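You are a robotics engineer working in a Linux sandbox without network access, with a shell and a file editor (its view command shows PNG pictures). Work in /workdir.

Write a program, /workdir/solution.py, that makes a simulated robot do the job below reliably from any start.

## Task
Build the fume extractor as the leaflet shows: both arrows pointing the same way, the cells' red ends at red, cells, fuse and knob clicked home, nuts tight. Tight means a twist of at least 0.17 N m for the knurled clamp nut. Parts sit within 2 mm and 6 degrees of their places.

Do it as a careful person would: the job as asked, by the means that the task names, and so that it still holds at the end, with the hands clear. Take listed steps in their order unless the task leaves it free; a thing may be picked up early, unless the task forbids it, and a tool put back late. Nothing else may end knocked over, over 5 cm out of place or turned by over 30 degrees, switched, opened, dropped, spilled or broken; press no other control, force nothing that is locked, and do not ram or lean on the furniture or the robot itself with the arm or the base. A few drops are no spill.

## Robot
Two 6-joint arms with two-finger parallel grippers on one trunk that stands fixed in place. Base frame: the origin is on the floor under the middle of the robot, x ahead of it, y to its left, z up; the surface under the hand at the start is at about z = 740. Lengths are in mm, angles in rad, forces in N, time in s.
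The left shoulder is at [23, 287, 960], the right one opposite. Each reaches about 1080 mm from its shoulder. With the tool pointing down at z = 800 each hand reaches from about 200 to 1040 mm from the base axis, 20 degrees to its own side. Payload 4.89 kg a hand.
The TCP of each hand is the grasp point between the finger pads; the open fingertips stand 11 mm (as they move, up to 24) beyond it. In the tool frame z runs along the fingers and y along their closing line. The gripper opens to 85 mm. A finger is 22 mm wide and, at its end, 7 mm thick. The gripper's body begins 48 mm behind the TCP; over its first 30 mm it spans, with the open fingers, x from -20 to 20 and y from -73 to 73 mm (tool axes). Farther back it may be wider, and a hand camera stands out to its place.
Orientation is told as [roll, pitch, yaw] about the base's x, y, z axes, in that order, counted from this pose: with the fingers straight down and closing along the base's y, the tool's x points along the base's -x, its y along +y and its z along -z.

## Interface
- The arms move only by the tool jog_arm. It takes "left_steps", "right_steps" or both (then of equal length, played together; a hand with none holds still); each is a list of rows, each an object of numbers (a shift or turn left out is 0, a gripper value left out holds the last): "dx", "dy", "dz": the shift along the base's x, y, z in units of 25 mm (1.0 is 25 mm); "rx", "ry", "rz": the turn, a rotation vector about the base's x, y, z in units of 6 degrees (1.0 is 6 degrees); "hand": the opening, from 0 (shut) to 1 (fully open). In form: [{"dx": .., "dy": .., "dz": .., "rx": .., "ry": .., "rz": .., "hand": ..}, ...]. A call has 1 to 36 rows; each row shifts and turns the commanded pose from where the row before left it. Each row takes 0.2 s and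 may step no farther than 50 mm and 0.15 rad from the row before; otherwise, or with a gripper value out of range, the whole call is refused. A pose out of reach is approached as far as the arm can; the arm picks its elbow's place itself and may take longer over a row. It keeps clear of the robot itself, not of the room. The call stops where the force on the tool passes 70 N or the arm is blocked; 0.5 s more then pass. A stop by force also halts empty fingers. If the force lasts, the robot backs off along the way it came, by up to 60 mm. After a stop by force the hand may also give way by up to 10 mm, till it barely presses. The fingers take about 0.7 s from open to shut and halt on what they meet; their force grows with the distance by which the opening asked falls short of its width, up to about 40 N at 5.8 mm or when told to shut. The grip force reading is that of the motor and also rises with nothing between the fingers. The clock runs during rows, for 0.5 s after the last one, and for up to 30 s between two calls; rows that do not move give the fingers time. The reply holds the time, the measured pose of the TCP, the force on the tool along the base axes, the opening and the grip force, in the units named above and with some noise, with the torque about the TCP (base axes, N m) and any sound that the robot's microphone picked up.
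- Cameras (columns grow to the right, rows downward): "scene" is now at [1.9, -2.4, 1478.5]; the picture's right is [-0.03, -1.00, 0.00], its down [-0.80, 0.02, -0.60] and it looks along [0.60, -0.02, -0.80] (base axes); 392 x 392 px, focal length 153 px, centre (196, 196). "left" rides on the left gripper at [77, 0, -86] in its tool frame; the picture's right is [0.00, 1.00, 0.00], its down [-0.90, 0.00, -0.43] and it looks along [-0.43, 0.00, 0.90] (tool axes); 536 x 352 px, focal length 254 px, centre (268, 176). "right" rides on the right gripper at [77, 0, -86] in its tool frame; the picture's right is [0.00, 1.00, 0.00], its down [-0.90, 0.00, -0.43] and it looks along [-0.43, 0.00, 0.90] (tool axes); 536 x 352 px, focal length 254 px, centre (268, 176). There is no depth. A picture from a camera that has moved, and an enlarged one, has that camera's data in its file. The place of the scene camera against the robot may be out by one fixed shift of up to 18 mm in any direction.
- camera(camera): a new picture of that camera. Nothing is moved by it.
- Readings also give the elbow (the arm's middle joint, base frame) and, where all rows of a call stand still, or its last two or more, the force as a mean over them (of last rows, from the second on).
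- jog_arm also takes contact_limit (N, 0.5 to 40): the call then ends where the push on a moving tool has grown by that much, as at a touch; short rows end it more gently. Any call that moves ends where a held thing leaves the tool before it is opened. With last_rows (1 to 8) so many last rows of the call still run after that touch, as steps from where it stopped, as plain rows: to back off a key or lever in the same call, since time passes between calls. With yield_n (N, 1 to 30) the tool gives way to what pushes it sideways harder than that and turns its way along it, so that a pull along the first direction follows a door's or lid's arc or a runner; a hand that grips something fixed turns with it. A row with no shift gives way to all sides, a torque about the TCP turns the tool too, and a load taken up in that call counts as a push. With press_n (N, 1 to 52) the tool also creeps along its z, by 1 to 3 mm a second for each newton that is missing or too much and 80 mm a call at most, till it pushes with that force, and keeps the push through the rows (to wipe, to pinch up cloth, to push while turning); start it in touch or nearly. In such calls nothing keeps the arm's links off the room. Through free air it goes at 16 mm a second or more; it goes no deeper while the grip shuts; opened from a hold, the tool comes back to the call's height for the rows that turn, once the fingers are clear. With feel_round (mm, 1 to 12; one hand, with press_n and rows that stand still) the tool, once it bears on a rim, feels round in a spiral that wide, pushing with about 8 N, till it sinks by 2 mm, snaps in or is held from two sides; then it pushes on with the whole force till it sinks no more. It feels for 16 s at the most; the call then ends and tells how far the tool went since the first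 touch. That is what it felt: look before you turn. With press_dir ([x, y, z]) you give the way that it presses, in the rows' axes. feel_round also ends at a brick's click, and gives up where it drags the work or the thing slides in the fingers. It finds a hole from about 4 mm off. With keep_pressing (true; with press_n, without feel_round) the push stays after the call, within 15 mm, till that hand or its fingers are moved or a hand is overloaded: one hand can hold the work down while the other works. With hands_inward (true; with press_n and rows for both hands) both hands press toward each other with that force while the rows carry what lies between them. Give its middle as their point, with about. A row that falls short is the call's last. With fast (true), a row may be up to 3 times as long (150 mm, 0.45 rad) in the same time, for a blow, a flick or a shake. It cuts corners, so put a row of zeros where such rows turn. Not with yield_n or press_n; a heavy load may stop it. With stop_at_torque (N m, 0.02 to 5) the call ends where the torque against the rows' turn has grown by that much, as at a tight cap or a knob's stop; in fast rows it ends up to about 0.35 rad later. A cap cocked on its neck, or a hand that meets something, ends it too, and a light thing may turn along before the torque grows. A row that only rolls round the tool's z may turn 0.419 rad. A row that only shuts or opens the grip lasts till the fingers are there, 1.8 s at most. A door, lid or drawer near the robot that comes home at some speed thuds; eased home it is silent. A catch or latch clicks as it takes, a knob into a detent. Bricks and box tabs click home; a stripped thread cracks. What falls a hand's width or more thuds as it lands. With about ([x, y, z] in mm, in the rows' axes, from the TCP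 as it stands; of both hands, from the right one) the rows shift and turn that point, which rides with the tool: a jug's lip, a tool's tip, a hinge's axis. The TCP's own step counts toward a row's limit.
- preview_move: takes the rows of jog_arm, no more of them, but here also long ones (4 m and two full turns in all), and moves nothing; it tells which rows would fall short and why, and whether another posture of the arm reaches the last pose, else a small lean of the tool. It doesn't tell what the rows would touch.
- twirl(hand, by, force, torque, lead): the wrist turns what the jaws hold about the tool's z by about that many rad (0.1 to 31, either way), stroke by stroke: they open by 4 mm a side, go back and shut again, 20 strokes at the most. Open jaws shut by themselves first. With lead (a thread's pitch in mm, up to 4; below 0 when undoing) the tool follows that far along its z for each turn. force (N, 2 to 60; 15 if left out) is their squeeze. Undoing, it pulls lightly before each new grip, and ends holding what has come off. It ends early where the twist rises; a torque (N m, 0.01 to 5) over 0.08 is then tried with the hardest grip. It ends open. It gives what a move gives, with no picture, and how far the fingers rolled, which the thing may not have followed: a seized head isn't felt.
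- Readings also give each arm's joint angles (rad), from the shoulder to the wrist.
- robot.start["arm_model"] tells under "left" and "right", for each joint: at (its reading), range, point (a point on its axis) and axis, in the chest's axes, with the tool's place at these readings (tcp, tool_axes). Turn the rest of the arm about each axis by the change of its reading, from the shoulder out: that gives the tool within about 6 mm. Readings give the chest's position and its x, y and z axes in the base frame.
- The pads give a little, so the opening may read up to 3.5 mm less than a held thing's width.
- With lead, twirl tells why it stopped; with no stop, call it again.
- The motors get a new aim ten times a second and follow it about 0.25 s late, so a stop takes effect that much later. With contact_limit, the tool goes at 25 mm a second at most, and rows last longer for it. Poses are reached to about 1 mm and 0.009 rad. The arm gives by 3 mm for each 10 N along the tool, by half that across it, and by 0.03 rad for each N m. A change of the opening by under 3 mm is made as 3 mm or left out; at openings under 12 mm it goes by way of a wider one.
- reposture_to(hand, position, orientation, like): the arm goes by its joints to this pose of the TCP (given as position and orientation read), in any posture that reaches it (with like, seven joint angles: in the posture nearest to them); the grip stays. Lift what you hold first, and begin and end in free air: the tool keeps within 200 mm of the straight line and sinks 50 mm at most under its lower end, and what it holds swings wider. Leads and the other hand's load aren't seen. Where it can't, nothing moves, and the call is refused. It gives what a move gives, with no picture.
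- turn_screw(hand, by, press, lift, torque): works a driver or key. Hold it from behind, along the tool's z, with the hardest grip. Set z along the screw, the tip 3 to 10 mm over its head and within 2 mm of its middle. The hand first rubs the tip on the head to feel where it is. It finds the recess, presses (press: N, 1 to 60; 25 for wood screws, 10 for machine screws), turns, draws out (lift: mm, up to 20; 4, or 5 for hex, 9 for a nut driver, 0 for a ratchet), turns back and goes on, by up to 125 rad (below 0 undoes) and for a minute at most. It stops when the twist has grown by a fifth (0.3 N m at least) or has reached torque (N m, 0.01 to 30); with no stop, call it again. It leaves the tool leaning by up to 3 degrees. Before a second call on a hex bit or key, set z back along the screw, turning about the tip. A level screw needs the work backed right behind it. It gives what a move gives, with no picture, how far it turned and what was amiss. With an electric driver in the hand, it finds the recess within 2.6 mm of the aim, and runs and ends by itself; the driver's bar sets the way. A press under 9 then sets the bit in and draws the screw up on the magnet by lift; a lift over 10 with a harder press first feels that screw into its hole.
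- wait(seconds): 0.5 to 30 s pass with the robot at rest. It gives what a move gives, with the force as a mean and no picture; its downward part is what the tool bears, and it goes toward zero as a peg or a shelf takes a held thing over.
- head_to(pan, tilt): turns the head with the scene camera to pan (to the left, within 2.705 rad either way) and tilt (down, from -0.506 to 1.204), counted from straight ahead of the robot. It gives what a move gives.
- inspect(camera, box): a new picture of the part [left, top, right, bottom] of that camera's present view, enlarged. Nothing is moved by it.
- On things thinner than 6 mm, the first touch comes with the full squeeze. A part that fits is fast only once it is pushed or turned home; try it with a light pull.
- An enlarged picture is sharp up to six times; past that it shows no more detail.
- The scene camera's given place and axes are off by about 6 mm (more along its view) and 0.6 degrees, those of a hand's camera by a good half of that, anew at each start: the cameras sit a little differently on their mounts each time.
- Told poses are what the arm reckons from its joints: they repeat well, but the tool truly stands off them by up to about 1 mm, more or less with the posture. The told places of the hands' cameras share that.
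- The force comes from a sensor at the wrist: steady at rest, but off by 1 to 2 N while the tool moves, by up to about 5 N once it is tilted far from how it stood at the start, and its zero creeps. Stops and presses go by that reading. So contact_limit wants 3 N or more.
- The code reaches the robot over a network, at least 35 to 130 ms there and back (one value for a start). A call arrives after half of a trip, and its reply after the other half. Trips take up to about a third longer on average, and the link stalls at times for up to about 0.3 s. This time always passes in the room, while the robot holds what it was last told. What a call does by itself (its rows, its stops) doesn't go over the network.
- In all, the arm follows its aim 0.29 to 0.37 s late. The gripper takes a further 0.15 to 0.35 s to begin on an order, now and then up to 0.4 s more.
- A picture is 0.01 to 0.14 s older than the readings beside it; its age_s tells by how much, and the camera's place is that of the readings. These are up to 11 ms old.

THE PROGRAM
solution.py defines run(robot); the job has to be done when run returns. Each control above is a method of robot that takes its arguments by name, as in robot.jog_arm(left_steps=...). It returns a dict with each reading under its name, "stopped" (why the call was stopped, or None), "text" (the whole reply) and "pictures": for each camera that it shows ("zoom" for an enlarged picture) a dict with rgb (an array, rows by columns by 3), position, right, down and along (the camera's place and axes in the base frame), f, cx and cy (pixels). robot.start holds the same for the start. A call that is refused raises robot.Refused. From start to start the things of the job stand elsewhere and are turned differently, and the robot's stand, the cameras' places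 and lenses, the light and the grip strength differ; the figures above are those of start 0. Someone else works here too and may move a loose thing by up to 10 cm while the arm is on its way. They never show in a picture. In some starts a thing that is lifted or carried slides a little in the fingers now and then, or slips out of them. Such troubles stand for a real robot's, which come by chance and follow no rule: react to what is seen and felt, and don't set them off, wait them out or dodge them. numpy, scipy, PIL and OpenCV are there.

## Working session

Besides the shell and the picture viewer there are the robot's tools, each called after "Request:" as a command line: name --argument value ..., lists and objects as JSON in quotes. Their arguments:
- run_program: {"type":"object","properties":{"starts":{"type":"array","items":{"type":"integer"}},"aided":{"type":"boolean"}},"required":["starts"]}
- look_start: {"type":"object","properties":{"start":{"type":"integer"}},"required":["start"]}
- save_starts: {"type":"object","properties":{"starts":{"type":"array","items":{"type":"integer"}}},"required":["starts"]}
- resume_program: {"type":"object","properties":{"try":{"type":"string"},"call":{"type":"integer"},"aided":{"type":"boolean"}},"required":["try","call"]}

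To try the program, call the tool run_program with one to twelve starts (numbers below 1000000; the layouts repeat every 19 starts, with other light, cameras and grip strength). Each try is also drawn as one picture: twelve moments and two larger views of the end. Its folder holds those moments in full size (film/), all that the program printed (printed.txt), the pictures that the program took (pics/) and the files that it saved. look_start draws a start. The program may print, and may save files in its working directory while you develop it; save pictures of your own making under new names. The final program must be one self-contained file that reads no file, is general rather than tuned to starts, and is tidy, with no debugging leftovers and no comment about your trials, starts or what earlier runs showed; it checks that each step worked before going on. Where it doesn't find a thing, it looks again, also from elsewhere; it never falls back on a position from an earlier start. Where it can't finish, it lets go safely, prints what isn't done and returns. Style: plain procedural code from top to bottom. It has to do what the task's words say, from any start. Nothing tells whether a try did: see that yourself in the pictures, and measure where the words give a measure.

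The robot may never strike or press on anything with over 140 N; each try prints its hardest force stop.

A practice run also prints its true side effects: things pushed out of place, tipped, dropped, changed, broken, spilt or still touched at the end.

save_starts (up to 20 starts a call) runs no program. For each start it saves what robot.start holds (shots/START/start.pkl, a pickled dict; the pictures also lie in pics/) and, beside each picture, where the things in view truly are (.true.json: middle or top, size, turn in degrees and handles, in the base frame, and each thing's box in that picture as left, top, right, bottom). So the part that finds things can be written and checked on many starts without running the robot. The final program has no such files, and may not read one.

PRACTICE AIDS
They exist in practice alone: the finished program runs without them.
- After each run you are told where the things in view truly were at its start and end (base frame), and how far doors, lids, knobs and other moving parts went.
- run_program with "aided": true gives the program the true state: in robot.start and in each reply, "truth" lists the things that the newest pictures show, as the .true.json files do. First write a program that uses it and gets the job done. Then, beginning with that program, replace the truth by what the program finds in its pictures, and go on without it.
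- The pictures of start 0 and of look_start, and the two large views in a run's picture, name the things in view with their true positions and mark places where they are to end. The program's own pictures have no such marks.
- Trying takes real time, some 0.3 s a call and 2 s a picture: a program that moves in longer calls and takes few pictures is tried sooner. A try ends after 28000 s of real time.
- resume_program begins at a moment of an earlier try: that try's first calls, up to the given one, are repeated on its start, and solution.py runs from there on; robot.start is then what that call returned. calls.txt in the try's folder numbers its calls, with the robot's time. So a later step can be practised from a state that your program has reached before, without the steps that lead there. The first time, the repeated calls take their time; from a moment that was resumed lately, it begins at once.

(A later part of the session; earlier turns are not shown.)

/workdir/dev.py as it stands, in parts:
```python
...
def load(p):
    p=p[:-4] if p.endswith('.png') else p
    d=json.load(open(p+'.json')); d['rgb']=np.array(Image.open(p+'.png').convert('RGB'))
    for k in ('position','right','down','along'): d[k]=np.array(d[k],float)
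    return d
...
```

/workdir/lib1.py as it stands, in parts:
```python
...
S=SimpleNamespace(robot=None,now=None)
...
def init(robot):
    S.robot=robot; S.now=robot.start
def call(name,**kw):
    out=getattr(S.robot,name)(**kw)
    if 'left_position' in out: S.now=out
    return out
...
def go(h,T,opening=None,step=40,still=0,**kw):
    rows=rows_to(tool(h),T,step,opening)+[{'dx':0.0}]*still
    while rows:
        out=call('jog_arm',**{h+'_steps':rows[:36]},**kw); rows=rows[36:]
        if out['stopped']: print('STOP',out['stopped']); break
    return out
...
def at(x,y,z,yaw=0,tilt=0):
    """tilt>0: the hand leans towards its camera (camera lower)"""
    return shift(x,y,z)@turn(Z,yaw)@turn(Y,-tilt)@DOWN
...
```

```bash
cd /workdir; cat > solution.py <<'EOF'
import sys
sys.path.insert(0,'/workdir')
from lib1 import *
def run(robot):
    init(robot)
    go('right',at(450,-500,1050))
    T0=at(600,-55,950); go('left',T0,still=3)
    cmd=np.zeros(6); log=[]
    def mv(rows):
        nonlocal cmd
        for r in rows: cmd=cmd+r
        call('jog_arm',left_steps=[dict(zip(['dx','dy','dz','rx','ry','rz'],map(float,np.r_[np.array(r[:3])/25,np.array(r[3:])/6]))) for r in rows]+[{'dx':0.}])
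        p=np.r_[np.array(S.now['left_position'])-T0[:3,3],np.degrees(S.now['left_orientation'])]
        log.append((np.sum(rows,0).tolist(),len(rows),cmd.tolist(),p.tolist(),S.now['left_joint angles']))
    e=np.eye(6)
    for k in range(20): mv([e[0]*0.2])
    for k in range(20): mv([-e[0]*0.2])
    for k in range(10): mv([e[0]*1.3])
    for k in range(10): mv([-e[0]*1.3])
    for k in range(8): mv([e[1]*2.3])
    for k in range(8): mv([-e[1]*2.3])
    for k in range(10): mv([e[0]*3,e[0]*0,-e[0]*2.9])
    for k in range(10): mv([-e[2]*1.0]*5)
    for k in range(15): mv([e[5]*0.1])
    for k in range(15): mv([e[4]*0.1])
    for k in range(10): mv([e[3]*2,-e[3]*1.9])
    json.dump(log,open('log.json','w'))
EOF
```

```text
(no output)
```

Request:
run_program --starts '[0]' --aided true

```text
start 0: the program ran to its end; ended at 173 s after 138 calls; force stops 0; side effects: none; picture: runs/008_start0/film.png
truly, at the start (base frame, mm): wire guard middle [543.0, 105.0, 780.0], turned 0.0 degrees; dust filter middle [645.0, 105.0, 780.0], turned 0.0 degrees; pleated filter middle [735.0, 105.0, 780.0], turned 0.0 degrees; carbon filter middle [499.0, 105.0, 780.0], turned 0.0 degrees; fan insert middle [752.0, 209.0, 752.0], turned -99.0 degrees; wire guard middle [689.0, 105.0, 780.0], turned 0.0 degrees; duct cover middle [665.0, -228.0, 770.0], turned -84.0 degrees; lithium cell middle [585.0, -215.0, 763.0], turned -90.0 degrees; knurled clamp nut middle [458.0, -212.0, 751.0], turned -76.0 degrees; lithium cell middle [545.0, -215.0, 763.0], turned -90.0 degrees; knurled clamp nut middle [411.0, -266.0, 748.0], turned 175.0 degrees; flat fuse middle [499.0, -95.0, 761.0], turned -90.0 degrees; speed control knob middle [450.0, -111.0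, 748.0], turned -102.0 degrees; extractor housing middle [623.0, -55.0, 787.0], turned -90.0 degrees; yellow towel middle [611.0, 331.0, 762.0], its own corners [[663.0, 442.0, 747.0], [567.0, 430.0, 741.0], [550.0, 373.0, 749.0], [689.0, 239.0, 741.0]], 20% lying open; extractor kit board middle [621.0, -55.0, 752.0], turned -90.0 degrees
truly, at the end (base frame, mm): wire guard middle [543.0, 105.0, 780.0], turned 0.0 degrees; dust filter middle [645.0, 105.0, 780.0], turned 0.0 degrees; pleated filter middle [735.0, 105.0, 780.0], turned 0.0 degrees; carbon filter middle [499.0, 105.0, 780.0], turned 0.0 degrees; fan insert middle [752.0, 209.0, 752.0], turned -99.0 degrees; wire guard middle [689.0, 105.0, 780.0], turned 0.0 degrees; duct cover middle [665.0, -228.0, 770.0], turned -84.0 degrees; lithium cell middle [585.0, -215.0, 763.0], turned -90.0 degrees; knurled clamp nut middle [458.0, -212.0, 751.0], turned -76.0 degrees; lithium cell middle [545.0, -215.0, 763.0], turned -90.0 degrees; knurled clamp nut middle [411.0, -266.0, 748.0], turned 175.0 degrees; flat fuse middle [499.0, -95.0, 761.0], turned -90.0 degrees; speed control knob middle [450.0, -111.0, 748.0], turned -102.0 degrees; extractor housing middle [623.0, -55.0, 787.0], turned -90.0 degrees; extractor kit board middle [621.0, -55.0, 752.0], turned -90.0 degrees; extractor leaflet middle [887.0, -46.0, 873.0], turned -89.0 degrees
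```

```bash
cd /workdir; python3 -c "
import json,numpy as np
np.set_printoptions(suppress=True,linewidth=200)
for i,(m,n,c,p,q) in enumerate(json.load(open('runs/008_start0/log.json'))):
    k=int(np.argmax(np.abs(m))); print(i,k,round(m[k],2),round(c[k],2),round(p[k],2),'err',(np.array(p)-c).round(2))
"

```

```text
0 0 0.2 0.2 0.2 err [ 0.   0.2 -0.2  0.   0.   0. ]
1 0 0.2 0.4 0.2 err [-0.2  0.2 -0.2  0.   0.   0. ]
2 0 0.2 0.6 0.8 err [0.2 0.2 0.2 0.  0.  0. ]
3 0 0.2 0.8 0.8 err [-0.   0.2  0.2  0.   0.   0. ]
4 0 0.2 1.0 0.8 err [-0.2  0.2  0.2  0.   0.   0. ]
5 0 0.2 1.2 1.5 err [0.3 0.1 0.2 0.  0.  0. ]
6 0 0.2 1.4 1.5 err [0.1 0.1 0.3 0.  0.  0. ]
7 0 0.2 1.6 1.5 err [-0.1  0.1  0.3  0.   0.   0. ]
8 0 0.2 1.8 1.5 err [-0.3  0.   0.3  0.   0.   0. ]
9 0 0.2 2.0 2.4 err [0.4 0.1 0.3 0.  0.  0. ]
10 0 0.2 2.2 2.4 err [0.2 0.  0.3 0.  0.  0. ]
11 0 0.2 2.4 2.4 err [-0.   0.   0.3  0.   0.   0. ]
12 0 0.2 2.6 2.4 err [-0.2  0.   0.3  0.   0.   0. ]
13 0 0.2 2.8 2.4 err [-0.4  0.   0.3  0.   0.   0. ]
14 0 0.2 3.0 3.4 err [0.4 0.  0.3 0.  0.  0. ]
15 0 0.2 3.2 3.4 err [0.2 0.  0.3 0.  0.  0. ]
16 0 0.2 3.4 3.4 err [-0.   0.   0.3  0.   0.   0. ]
17 0 0.2 3.6 3.4 err [-0.2  0.   0.3  0.   0.   0. ]
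18 0 0.2 3.8 3.4 err [-0.4  0.   0.3  0.   0.   0. ]
19 0 0.2 4.0 4.3 err [0.3 0.  0.3 0.  0.  0. ]
20 0 -0.2 3.8 4.3 err [0.5 0.  0.3 0.  0.  0. ]
21 0 -0.2 3.6 4.3 err [0.7 0.  0.3 0.  0.  0. ]
22 0 -0.2 3.4 3.2 err [-0.2 -0.1  0.3  0.   0.   0. ]
23 0 -0.2 3.2 3.2 err [ 0.  -0.1  0.2  0.   0.   0. ]
24 0 -0.2 3.0 3.2 err [ 0.2 -0.1  0.3  0.   0.   0. ]
25 0 -0.2 2.8 3.2 err [ 0.4 -0.1  0.3  0.   0.   0. ]
26 0 -0.2 2.6 3.2 err [ 0.6 -0.1  0.3  0.   0.   0. ]
27 0 -0.2 2.4 2.4 err [-0.   0.   0.5  0.   0.   0. ]
28 0 -0.2 2.2 2.4 err [0.2 0.  0.5 0.  0.  0. ]
29 0 -0.2 2.0 2.4 err [0.4 0.  0.5 0.  0.  0. ]
30 0 -0.2 1.8 2.4 err [0.6 0.  0.5 0.  0.  0. ]
31 0 -0.2 1.6 2.4 err [0.8 0.  0.5 0.  0.  0. ]
32 0 -0.2 1.4 1.4 err [-0.   0.   0.6  0.   0.   0. ]
33 0 -0.2 1.2 1.4 err [0.2 0.1 0.6 0.  0.  0. ]
34 0 -0.2 1.0 1.4 err [0.4 0.  0.6 0.  0.  0. ]
35 0 -0.2 0.8 1.4 err [0.6 0.1 0.6 0.  0.  0. ]
36 0 -0.2 0.6 1.4 err [0.8 0.1 0.6 0.  0.  0. ]
37 0 -0.2 0.4 0.8 err [0.4 0.3 0.3 0.  0.  0. ]
38 0 -0.2 0.2 0.8 err [0.6 0.3 0.3 0.  0.  0. ]
39 0 -0.2 -0.0 0.8 err [0.8 0.3 0.3 0.  0.  0. ]
40 0 1.3 1.3 1.7 err [0.4 0.1 0.3 0.  0.  0. ]
41 0 1.3 2.6 2.6 err [0.  0.3 0.3 0.  0.  0. ]
42 0 1.3 3.9 3.9 err [-0.   0.1  0.4  0.   0.   0. ]
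43 0 1.3 5.2 5.5 err [0.3 0.2 0.2 0.  0.  0. ]
44 0 1.3 6.5 6.3 err [-0.2  0.2  0.1  0.   0.   0. ]
45 0 1.3 7.8 8.1 err [0.3 0.  0.3 0.  0.  0. ]
46 0 1.3 9.1 8.9 err [-0.2  0.   0.3  0.   0.   0. ]
47 0 1.3 10.4 10.1 err [-0.3 -0.2  0.   0.   0.   0. ]
48 0 1.3 11.7 12.2 err [0.5 0.1 0.4 0.  0.  0. ]
49 0 1.3 13.0 13.4 err [ 0.4 -0.2  0.4  0.   0.   0. ]
50 0 -1.3 11.7 12.1 err [ 0.4 -0.2  0.6  0.   0.   0. ]
51 0 -1.3 10.4 10.5 err [ 0.1 -0.1 -0.1  0.   0.   0. ]
52 0 -1.3 9.1 9.6 err [0.5 0.  0.2 0.  0.  0. ]
53 0 -1.3 7.8 8.0 err [0.2 0.  0.1 0.  0.  0. ]
54 0 -1.3 6.5 6.8 err [0.3 0.2 0.  0.  0.  0. ]
55 0 -1.3 5.2 6.0 err [0.8 0.2 0.2 0.  0.  0. ]
56 0 -1.3 3.9 4.1 err [0.2 0.2 0.  0.  0.  0. ]
57 0 -1.3 2.6 3.1 err [0.5 0.4 0.2 0.  0.  0. ]
58 0 -1.3 1.3 1.5 err [0.2 0.4 0.  0.  0.  0. ]
59 0 -1.3 0.0 0.6 err [0.6 0.3 0.1 0.  0.  0. ]
60 1 2.3 2.3 2.6 err [0.7 0.3 0.1 0.  0.  0. ]
61 1 2.3 4.6 4.5 err [ 0.6 -0.1  0.1  0.   0.   0. ]
62 1 2.3 6.9 6.8 err [-0.3 -0.1  0.1  0.   0.   0. ]
63 1 2.3 9.2 9.2 err [-0.1  0.   0.   0.   0.   0. ]
64 1 2.3 11.5 11.3 err [ 0.1 -0.2  0.3  0.   0.   0. ]
65 1 2.3 13.8 13.5 err [ 0.1 -0.3  0.2  0.   0.   0. ]
66 1 2.3 16.1 16.4 err [-0.   0.3  0.2  0.   0.   0. ]
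67 1 2.3 18.4 18.5 err [0.1 0.1 0.3 0.  0.  0. ]
68 1 -2.3 16.1 16.4 err [0.1 0.3 0.2 0.  0.  0. ]
69 1 -2.3 13.8 13.6 err [-0.  -0.2  0.5  0.   0.   0. ]
70 1 -2.3 11.5 11.9 err [-0.2  0.4  0.1  0.   0.   0. ]
71 1 -2.3 9.2 9.7 err [-0.   0.5  0.1  0.   0.   0. ]
72 1 -2.3 6.9 6.9 err [-0.2 -0.   0.5  0.   0.   0. ]
73 1 -2.3 4.6 5.1 err [-0.1  0.5  0.3  0.   0.   0. ]
74 1 -2.3 2.3 2.9 err [-0.5  0.6  0.3  0.   0.   0. ]
75 1 -2.3 0.0 -0.1 err [ 0.2 -0.1  0.6  0.   0.   0. ]
76 0 0.1 0.1 0.3 err [ 0.2 -0.1  0.5  0.   0.   0. ]
77 0 0.1 0.2 0.4 err [0.2 0.  0.5 0.  0.  0. ]
78 0 0.1 0.3 0.4 err [0.1 0.  0.6 0.  0.  0. ]
79 0 0.1 0.4 0.6 err [ 0.2 -0.1  0.8  0.   0.   0. ]
80 0 0.1 0.5 0.6 err [0.1 0.  0.8 0.  0.  0. ]
81 0 0.1 0.6 0.6 err [0.  0.  0.8 0.  0.  0. ]
82 0 0.1 0.7 0.7 err [0.  0.  0.8 0.  0.  0. ]
83 0 0.1 0.8 1.0 err [0.2 0.1 0.7 0.  0.  0. ]
84 0 0.1 0.9 1.0 err [0.1 0.1 0.6 0.  0.  0. ]
85 0 0.1 1.0 1.0 err [-0.   0.2  0.6  0.   0.   0. ]
86 2 -5.0 -5.0 -4.6 err [-0.1  0.5  0.4  0.   0.   0. ]
87 2 -5.0 -10.0 -9.9 err [-0.1  0.3  0.1  0.   0.   0. ]
88 2 -5.0 -15.0 -14.9 err [-0.2  0.4  0.1  0.   0.   0. ]
89 2 -5.0 -20.0 -19.6 err [-0.   0.3  0.4  0.   0.   0. ]
90 2 -5.0 -25.0 -24.8 err [-0.   0.1  0.2  0.   0.   0. ]
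91 2 -5.0 -30.0 -29.9 err [-0.1  0.4  0.1  0.   0.   0. ]
92 2 -5.0 -35.0 -34.5 err [0.1 0.2 0.5 0.  0.  0. ]
93 2 -5.0 -40.0 -39.6 err [0.1 0.2 0.4 0.  0.  0. ]
94 2 -5.0 -45.0 -44.7 err [0.2 0.1 0.3 0.  0.  0. ]
95 2 -5.0 -50.0 -49.8 err [0.3 0.3 0.2 0.  0.  0. ]
96 5 0.1 0.1 0.0 err [ 0.3  0.3  0.3  0.   0.  -0.1]
97 5 0.1 0.2 0.0 err [ 0.3  0.3  0.2  0.   0.  -0.2]
98 5 0.1 0.3 0.0 err [ 0.3  0.2  0.2  0.   0.  -0.3]
99 5 0.1 0.4 0.52 err [0.3  0.3  0.2  0.   0.   0.12]
100 5 0.1 0.5 0.52 err [0.3  0.3  0.2  0.   0.   0.02]
101 5 0.1 0.6 0.52 err [ 0.3   0.2   0.2   0.    0.   -0.08]
102 5 0.1 0.7 0.52 err [ 0.3   0.3   0.2   0.    0.   -0.18]
103 5 0.1 0.8 0.52 err [ 0.3   0.2   0.2   0.    0.   -0.28]
104 5 0.1 0.9 0.97 err [0.3  0.3  0.2  0.   0.   0.07]
105 5 0.1 1.0 0.97 err [ 0.3   0.3   0.2   0.    0.   -0.03]
106 5 0.1 1.1 0.97 err [ 0.3   0.3   0.2   0.    0.   -0.13]
107 5 0.1 1.2 0.97 err [ 0.3   0.3   0.2   0.    0.   -0.23]
108 5 0.1 1.3 0.97 err [ 0.3   0.3   0.2   0.    0.   -0.33]
109 5 0.1 1.4 1.49 err [0.3  0.2  0.3  0.   0.   0.09]
110 5 0.1 1.5 1.49 err [ 0.3   0.2   0.2   0.    0.   -0.01]
111 4 0.1 0.1 0.0 err [ 0.3   0.2   0.2   0.   -0.1  -0.01]
112 4 0.1 0.2 0.0 err [ 0.3   0.2   0.2   0.   -0.2  -0.01]
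113 4 0.1 0.3 0.0 err [ 0.3   0.2   0.2   0.   -0.3  -0.01]
114 4 0.1 0.4 0.52 err [ 0.5   0.3   0.2   0.    0.12 -0.01]
115 4 0.1 0.5 0.52 err [ 0.4   0.2   0.3   0.    0.02 -0.01]
116 4 0.1 0.6 0.52 err [ 0.4   0.3   0.3   0.   -0.08 -0.01]
117 4 0.1 0.7 0.52 err [ 0.4   0.3   0.2   0.   -0.18 -0.01]
118 4 0.1 0.8 0.52 err [ 0.4   0.3   0.3   0.   -0.28 -0.01]
119 4 0.1 0.9 1.03 err [ 0.6   0.3   0.2   0.    0.13 -0.01]
120 4 0.1 1.0 1.03 err [ 0.5   0.3   0.3   0.    0.03 -0.01]
121 4 0.1 1.1 1.03 err [ 0.5   0.3   0.3   0.   -0.07 -0.01]
122 4 0.1 1.2 1.03 err [ 0.5   0.3   0.3   0.   -0.17 -0.01]
123 4 0.1 1.3 1.03 err [ 0.5   0.3   0.3   0.   -0.27 -0.01]
124 4 0.1 1.4 1.49 err [ 0.6   0.3   0.2   0.11  0.09 -0.01]
125 4 0.1 1.5 1.49 err [ 0.6   0.3   0.3   0.11 -0.01 -0.01]
126 3 0.1 0.1 0.29 err [ 0.2   0.4   0.2   0.19 -0.01 -0.01]
127 3 0.1 0.2 0.29 err [ 0.2   0.3   0.4   0.09 -0.07 -0.01]
128 3 0.1 0.3 0.52 err [ 0.2   0.2  -0.2   0.22 -0.12 -0.01]
129 3 0.1 0.4 0.63 err [ 0.3   0.3   0.    0.23 -0.12 -0.01]
130 3 0.1 0.5 0.69 err [ 0.3   0.3   0.1   0.19 -0.24 -0.12]
131 3 0.1 0.6 0.63 err [ 0.3   0.3   0.2   0.03 -0.24 -0.12]
132 3 0.1 0.7 0.69 err [ 0.2   0.4   0.2  -0.01 -0.18 -0.01]
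133 3 0.1 0.8 0.69 err [ 0.2   0.4   0.3  -0.11 -0.3  -0.12]
134 3 0.1 0.9 0.97 err [ 0.3   0.2   0.3   0.07 -0.18 -0.07]
135 3 0.1 1.0 1.09 err [ 0.6   0.5   0.5   0.09  0.22 -0.07]
```

```bash
cd /workdir && ls -la . src runs && cat src/a_geom.py && cat src/c_fit.py
```

```text
.:
total 88
drwxr-xr-x  8 agent agent 4096 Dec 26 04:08 .
drwxr-xr-x 22 root  root  4096 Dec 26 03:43 ..
drwxr-xr-x  2 agent agent 4096 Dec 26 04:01 __pycache__
-rw-r--r--  1 agent agent 1230 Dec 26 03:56 ba0.py
-rw-r--r--  1 agent agent  176 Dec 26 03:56 cal0L.npy
-rw-r--r--  1 agent agent 1891 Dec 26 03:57 dev.py
-rw-r--r--  1 agent agent 1745 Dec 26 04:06 dv.py
-rw-r--r--  1 agent agent 2218 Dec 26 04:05 h0.pkl
-rw-r--r--  1 agent agent 2177 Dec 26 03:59 hfit.py
-rw-r--r--  1 agent agent 2070 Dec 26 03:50 lib0.py
-rw-r--r--  1 agent agent 3017 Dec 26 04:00 lib1.py
-rw-r--r--  1 agent agent  681 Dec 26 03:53 mont.py
-rw-r--r--  1 agent agent 3066 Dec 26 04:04 pfit.py
drwxr-xr-x  2 agent agent 4096 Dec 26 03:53 pics
drwxr-xr-x  9 agent agent 4096 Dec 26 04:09 runs
drwxr-xr-x 21 agent agent 4096 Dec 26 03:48 shots
-rw-r--r--  1 agent agent 1149 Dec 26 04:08 solution.py
drwxr-xr-x  2 agent agent 4096 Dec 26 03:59 src
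drwxr-xr-x  3 agent agent 4096 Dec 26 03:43 start0
-rw-r--r--  1 agent agent 1148 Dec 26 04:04 t1.py
-rw-r--r--  1 agent agent 2034 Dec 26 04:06 t2.py
-rw-r--r--  1 agent agent  822 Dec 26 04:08 t3.py

runs:
total 36
drwxr-xr-x 9 agent agent 4096 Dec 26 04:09 .
drwxr-xr-x 8 agent agent 4096 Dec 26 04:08 ..
drwxr-xr-x 3 agent agent 4096 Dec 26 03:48 002_start1
drwxr-xr-x 4 agent agent 4096 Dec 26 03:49 003_start0
drwxr-xr-x 4 agent agent 4096 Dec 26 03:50 004_start0
drwxr-xr-x 4 agent agent 4096 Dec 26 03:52 005_start0
drwxr-xr-x 4 agent agent 4096 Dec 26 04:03 006_start0
drwxr-xr-x 4 agent agent 4096 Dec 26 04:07 007_start0
drwxr-xr-x 4 agent agent 4096 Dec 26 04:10 008_start0

src:
total 24
drwxr-xr-x 2 agent agent 4096 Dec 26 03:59 .
drwxr-xr-x 8 agent agent 4096 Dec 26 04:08 ..
-rw-r--r-- 1 agent agent 4308 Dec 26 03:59 a_geom.py
-rw-r--r-- 1 agent agent 5551 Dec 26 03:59 c_fit.py
import itertools
from types import SimpleNamespace

import cv2
import numpy as np
from scipy.spatial import ConvexHull
from scipy.spatial.transform import Rotation

X, Y, Z = np.eye(3)


# ---------------------------------------------------------------- poses (4 x 4, mm)

def frame(p=(0, 0, 0), R=None):
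    T = np.eye(4)
    T[:3, 3] = p
    if R is not None:
        T[:3, :3] = R
    return T


def turn(axis, degrees):
    """A pose that turns about an axis through the origin."""
    return frame(R=Rotation.from_rotvec(unit(axis) * np.radians(degrees)).as_matrix())


def shift(x=0.0, y=0.0, z=0.0):
    return frame((x, y, z))


def nudge(step):
    """The pose for three shifts and a rotation vector."""
    return frame(step[:3], Rotation.from_rotvec(step[3:]).as_matrix())


def difference(T):
    """The three shifts and the rotation vector of a pose."""
    return np.r_[T[:3, 3], Rotation.from_matrix(T[:3, :3]).as_rotvec()]


def inv(T):
    return frame(-T[:3, :3].T @ T[:3, 3], T[:3, :3].T)


def carry(T, points):
    return np.asarray(points, float) @ T[:3, :3].T + T[:3, 3]


def unit(v):
    v = np.asarray(v, float)
    return v / np.maximum(np.linalg.norm(v, axis=-1, keepdims=True), 1e-9)


def angle(a, b):
    return np.degrees(np.arccos(np.clip(unit(a) @ unit(b), -1, 1)))


def axes(p, y, z):
    """The pose at p with this z axis, its y axis as near to y as can be."""
    z = unit(z)
    x = unit(np.cross(y, z))
    return frame(p, np.stack([x, np.cross(z, x), z], 1))


# ---------------------------------------------------------------- shapes

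def box(x0, x1, y0, y1, z0, z1):
    return np.array(list(itertools.product((x0, x1), (y0, y1), (z0, z1))), float)


def ring(radius, z, x=0.0, y=0.0, sides=32):
    a = np.arange(sides) * 2 * np.pi / sides
    return np.stack([x + radius * np.cos(a), y + radius * np.sin(a), np.full(sides, float(z))], 1)


def rod(radius, z0, z1, x=0.0, y=0.0, sides=32):
    return np.r_[ring(radius, z0, x, y, sides), ring(radius, z1, x, y, sides)]


def oblong(x0, x1, y0, y1, z):
    return np.array([(x0, y0, z), (x1, y0, z), (x1, y1, z), (x0, y1, z)], float)


def shape(solids, marks=(), spacing=1.5, plain=()):
    """A model from convex solids and flat marks (outline, normal), with points along its edges.
    The plain solids only hide things: their edges are not looked for."""
    edges, planes = [], []
    for count, corners in enumerate(list(solids) + list(plain)):
        hull = ConvexHull(corners)
        planes.append(np.unique(hull.equations.round(6), axis=0))
        normals = hull.equations[:, :3]
        for i, neighbours in enumerate(hull.neighbors if count < len(solids) else ()):
            for k, j in enumerate(neighbours):
                bend = normals[i] @ normals[j]
                if j > i and bend < 0.99999:
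                    a, b = corners[np.delete(hull.simplices[i], k)]
                    edges.append((a, b, normals[i], normals[j], bend < 0.75))
    for outline, normal in marks:
        edges += [(a, b, normal, normal, True) for a, b in zip(outline, np.roll(outline, -1, 0))]
    rows = []
    for a, b, n1, n2, sharp in edges:
        n = max(1, int(np.linalg.norm(b - a) / spacing))
        rows += [np.r_[a + (b - a) * (k + 0.5) / n, unit(b - a), n1, n2, sharp] for k in range(n)]
    rows = np.array(rows).reshape(-1, 13)
    corners = list(solids) + list(plain)
    return SimpleNamespace(corners=corners, planes=planes, points=rows[:, :3], along=rows[:, 3:6],
                           n1=rows[:, 6:9], n2=rows[:, 9:12], sharp=rows[:, 12] > 0,
                           low=np.vstack(corners).min(0), high=np.vstack(corners).max(0))


def hidden(model, T, points, eye, margin=-0.15):
    """Which points the model at pose T hides from the eye."""
    local, eye = carry(inv(T), points), carry(inv(T), eye)
    out = np.zeros(len(points), bool)
    for planes in model.planes:
        start = local @ planes[:, :3].T + planes[:, 3] - margin
        end = planes[:, :3] @ eye + planes[:, 3] - margin
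        near = np.flatnonzero(~((start > 0) & (end > 0)).any(1) & ~out)
        start = start[near]
        cross = start / np.where(np.abs(start - end) < 1e-9, 1e-9, start - end)
        out[near] = np.where(start > 0, cross, 0).max(1) < np.where(end > 0, cross, 1).min(1)
    return out

# ---------------------------------------------------------------- fitting models to pictures

def eye_of(view):
    """The true pose of the camera that took the view."""
    return view.told @ MOUNT[view.camera]


def project(view, points):
    local = carry(inv(eye_of(view)), points)
    return local[..., :2] / np.maximum(local[..., 2:], 1.0) * view.f + view.middle


def sight(view, pixel):
    """The camera's place and the direction of the ray through a pixel."""
    eye = eye_of(view)
    flat = (np.asarray(pixel, float) - view.middle) / view.f
    return eye[:3, 3], unit(np.concatenate([flat, np.ones_like(flat[..., :1])], -1) @ eye[:3, :3].T)


def on_level(view, pixel, height):
    origin, ray = sight(view, pixel)
    return origin + ray * ((height - origin[2]) / np.minimum(ray[..., 2:], -1e-3))


def inside(view, pixels, border=3):
    return ((pixels > border) & (pixels < np.array(view.rgb.shape[1::-1]) - border)).all(-1)


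def sample(image, pixels):
    where = (pixels - 0.5).astype(np.float32)
    return cv2.remap(image, where[..., 0], where[..., 1], cv2.INTER_LINEAR, borderMode=cv2.BORDER_REPLICATE)


def edges_in_view(model, T, view, others=()):
    """The indices of the model's edge points that the view should show."""
    eye = eye_of(view)[:3, 3]
    to_eye = unit(carry(inv(T), eye) - model.points)
    a, b = (model.n1 * to_eye).sum(1), (model.n2 * to_eye).sum(1)
    shown = (a * b < 0) | (model.sharp & (np.minimum(a, b) > 0))
    shown &= np.abs((model.along * to_eye).sum(1)) < 0.96
    points = carry(T, model.points)
    index = np.flatnonzero(shown & inside(view, project(view, points)))
    for other, pose, margin in [(model, T, -0.15)] + [(m, p, -0.15) for m, p in others] + view.blinds:
        if len(index):
            index = index[~hidden(other, pose, points[index], eye, margin)]
    return index


def find_edges(model, T, view, index, reach):
    """Looks across each edge, up to reach mm, for a step in colour.
    Gives the points, the picture's normals, the pixels found and how clear each step is."""
    points = carry(T, model.points[index])
    pixels = project(view, points)
    along = unit(project(view, points + 0.1 * model.along[index] @ T[:3, :3].T) - pixels)
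    across = along[:, ::-1] * (-1, 1)
    per_mm = view.f / np.linalg.norm(T[:3, 3] - view.told[:3, 3])
    span = max(2.0, reach * per_mm)
    step = max(0.5, span / 14)
    offsets = np.arange(-np.ceil(span / step) - 3, np.ceil(span / step) + 3.5) * step
    line = pixels[:, None] + offsets[None, :, None] * across[:, None]
    side = max(1.0, 0.45 * per_mm)
    profile = sum(sample(view.smooth, line + k * side * along[:, None]) for k in (-1, -0.5, 0, 0.5, 1)) / 5
    slope = np.linalg.norm(profile[:, 4:] + profile[:, 3:-1] - profile[:, 1:-3] - profile[:, :-4], axis=2) / 2
    offsets = offsets[3:-3]
    before, here, after = slope[:, :-2], slope[:, 1:-1], slope[:, 2:]
    worth = np.where((here >= before) & (here > after), np.sqrt(here), 0) * np.exp(-(offsets / span) ** 2)
    best = worth.argmax(1)
    before, here, after = (s[np.arange(len(best)), best] for s in (before, here, after))
    found = offsets[best] + step * np.clip(0.5 * (before - after) / np.minimum(before + after - 2 * here, -1e-6), -0.5, 0.5)
    clear = np.where(worth.max(1) > 0, np.clip(here / view.grain - 1, 0, 2) / 2, 0)
    return points, across, pixels + found[:, None] * across, clear


def edge_errors(view, points, across, found):
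    """Each edge's error in mm, and the direction in which its point must move to change it."""
    eye = eye_of(view)
    local = carry(inv(eye), points)
    normal = np.c_[across, -(across * (found - view.middle)).sum(1) / view.f]
    normal = unit(normal)
    return (local * normal).sum(1), normal @ eye[:3, :3].T


def fit(model, T, views, slack, reaches=(4, 2, 1, 0.6), others=(), prior=None):
    """Moves the pose T till the model's edges lie on those in the views.
    slack: how far (mm, degrees; in the model's axes) it may be expected to lie from the prior."""
    prior = T if prior is None else prior
    stiff = 1 / np.r_[slack[:3], np.radians(slack[3:])] ** 2
    support, info = 0.0, np.diag(stiff)
    for reach in reaches:
        shown = [(view, edges_in_view(model, T, view, others)) for view in views]
        shown = [(view, index) for view, index in shown if len(index)]
        if not shown:
            break
        for _ in range(2):
            found = [find_edges(model, T, view, index, reach)[1:] for view, index in shown]
            clear = np.concatenate([f[2] for f in found])
            for width in (1.0, 0.7, 0.5):
                parts = [edge_errors(view, carry(T, model.points[index]), f[0], f[1])
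                         for (view, index), f in zip(shown, found)]
                error = np.concatenate([p[0] for p in parts])
                normal = np.vstack([p[1] for p in parts]) @ T[:3, :3]
                points = np.vstack([model.points[index] for _, index in shown])
                J = np.c_[normal, np.cross(points, normal)]
                weight = clear / (1 + (error / (0.6 * width * reach)) ** 2) ** 2 / max(reach, 0.8) ** 2
                info = (J.T * weight) @ J + np.diag(stiff)
                T = T @ nudge(-np.linalg.solve(info, J.T @ (weight * error) + stiff * difference(inv(prior) @ T)))
        support = float(np.mean(clear * np.exp(-(error / 0.45) ** 2)))
    return SimpleNamespace(T=T, support=support, count=sum(len(index) for _, index in shown),
                           doubt=np.sqrt(np.diag(np.linalg.inv(info))))
```

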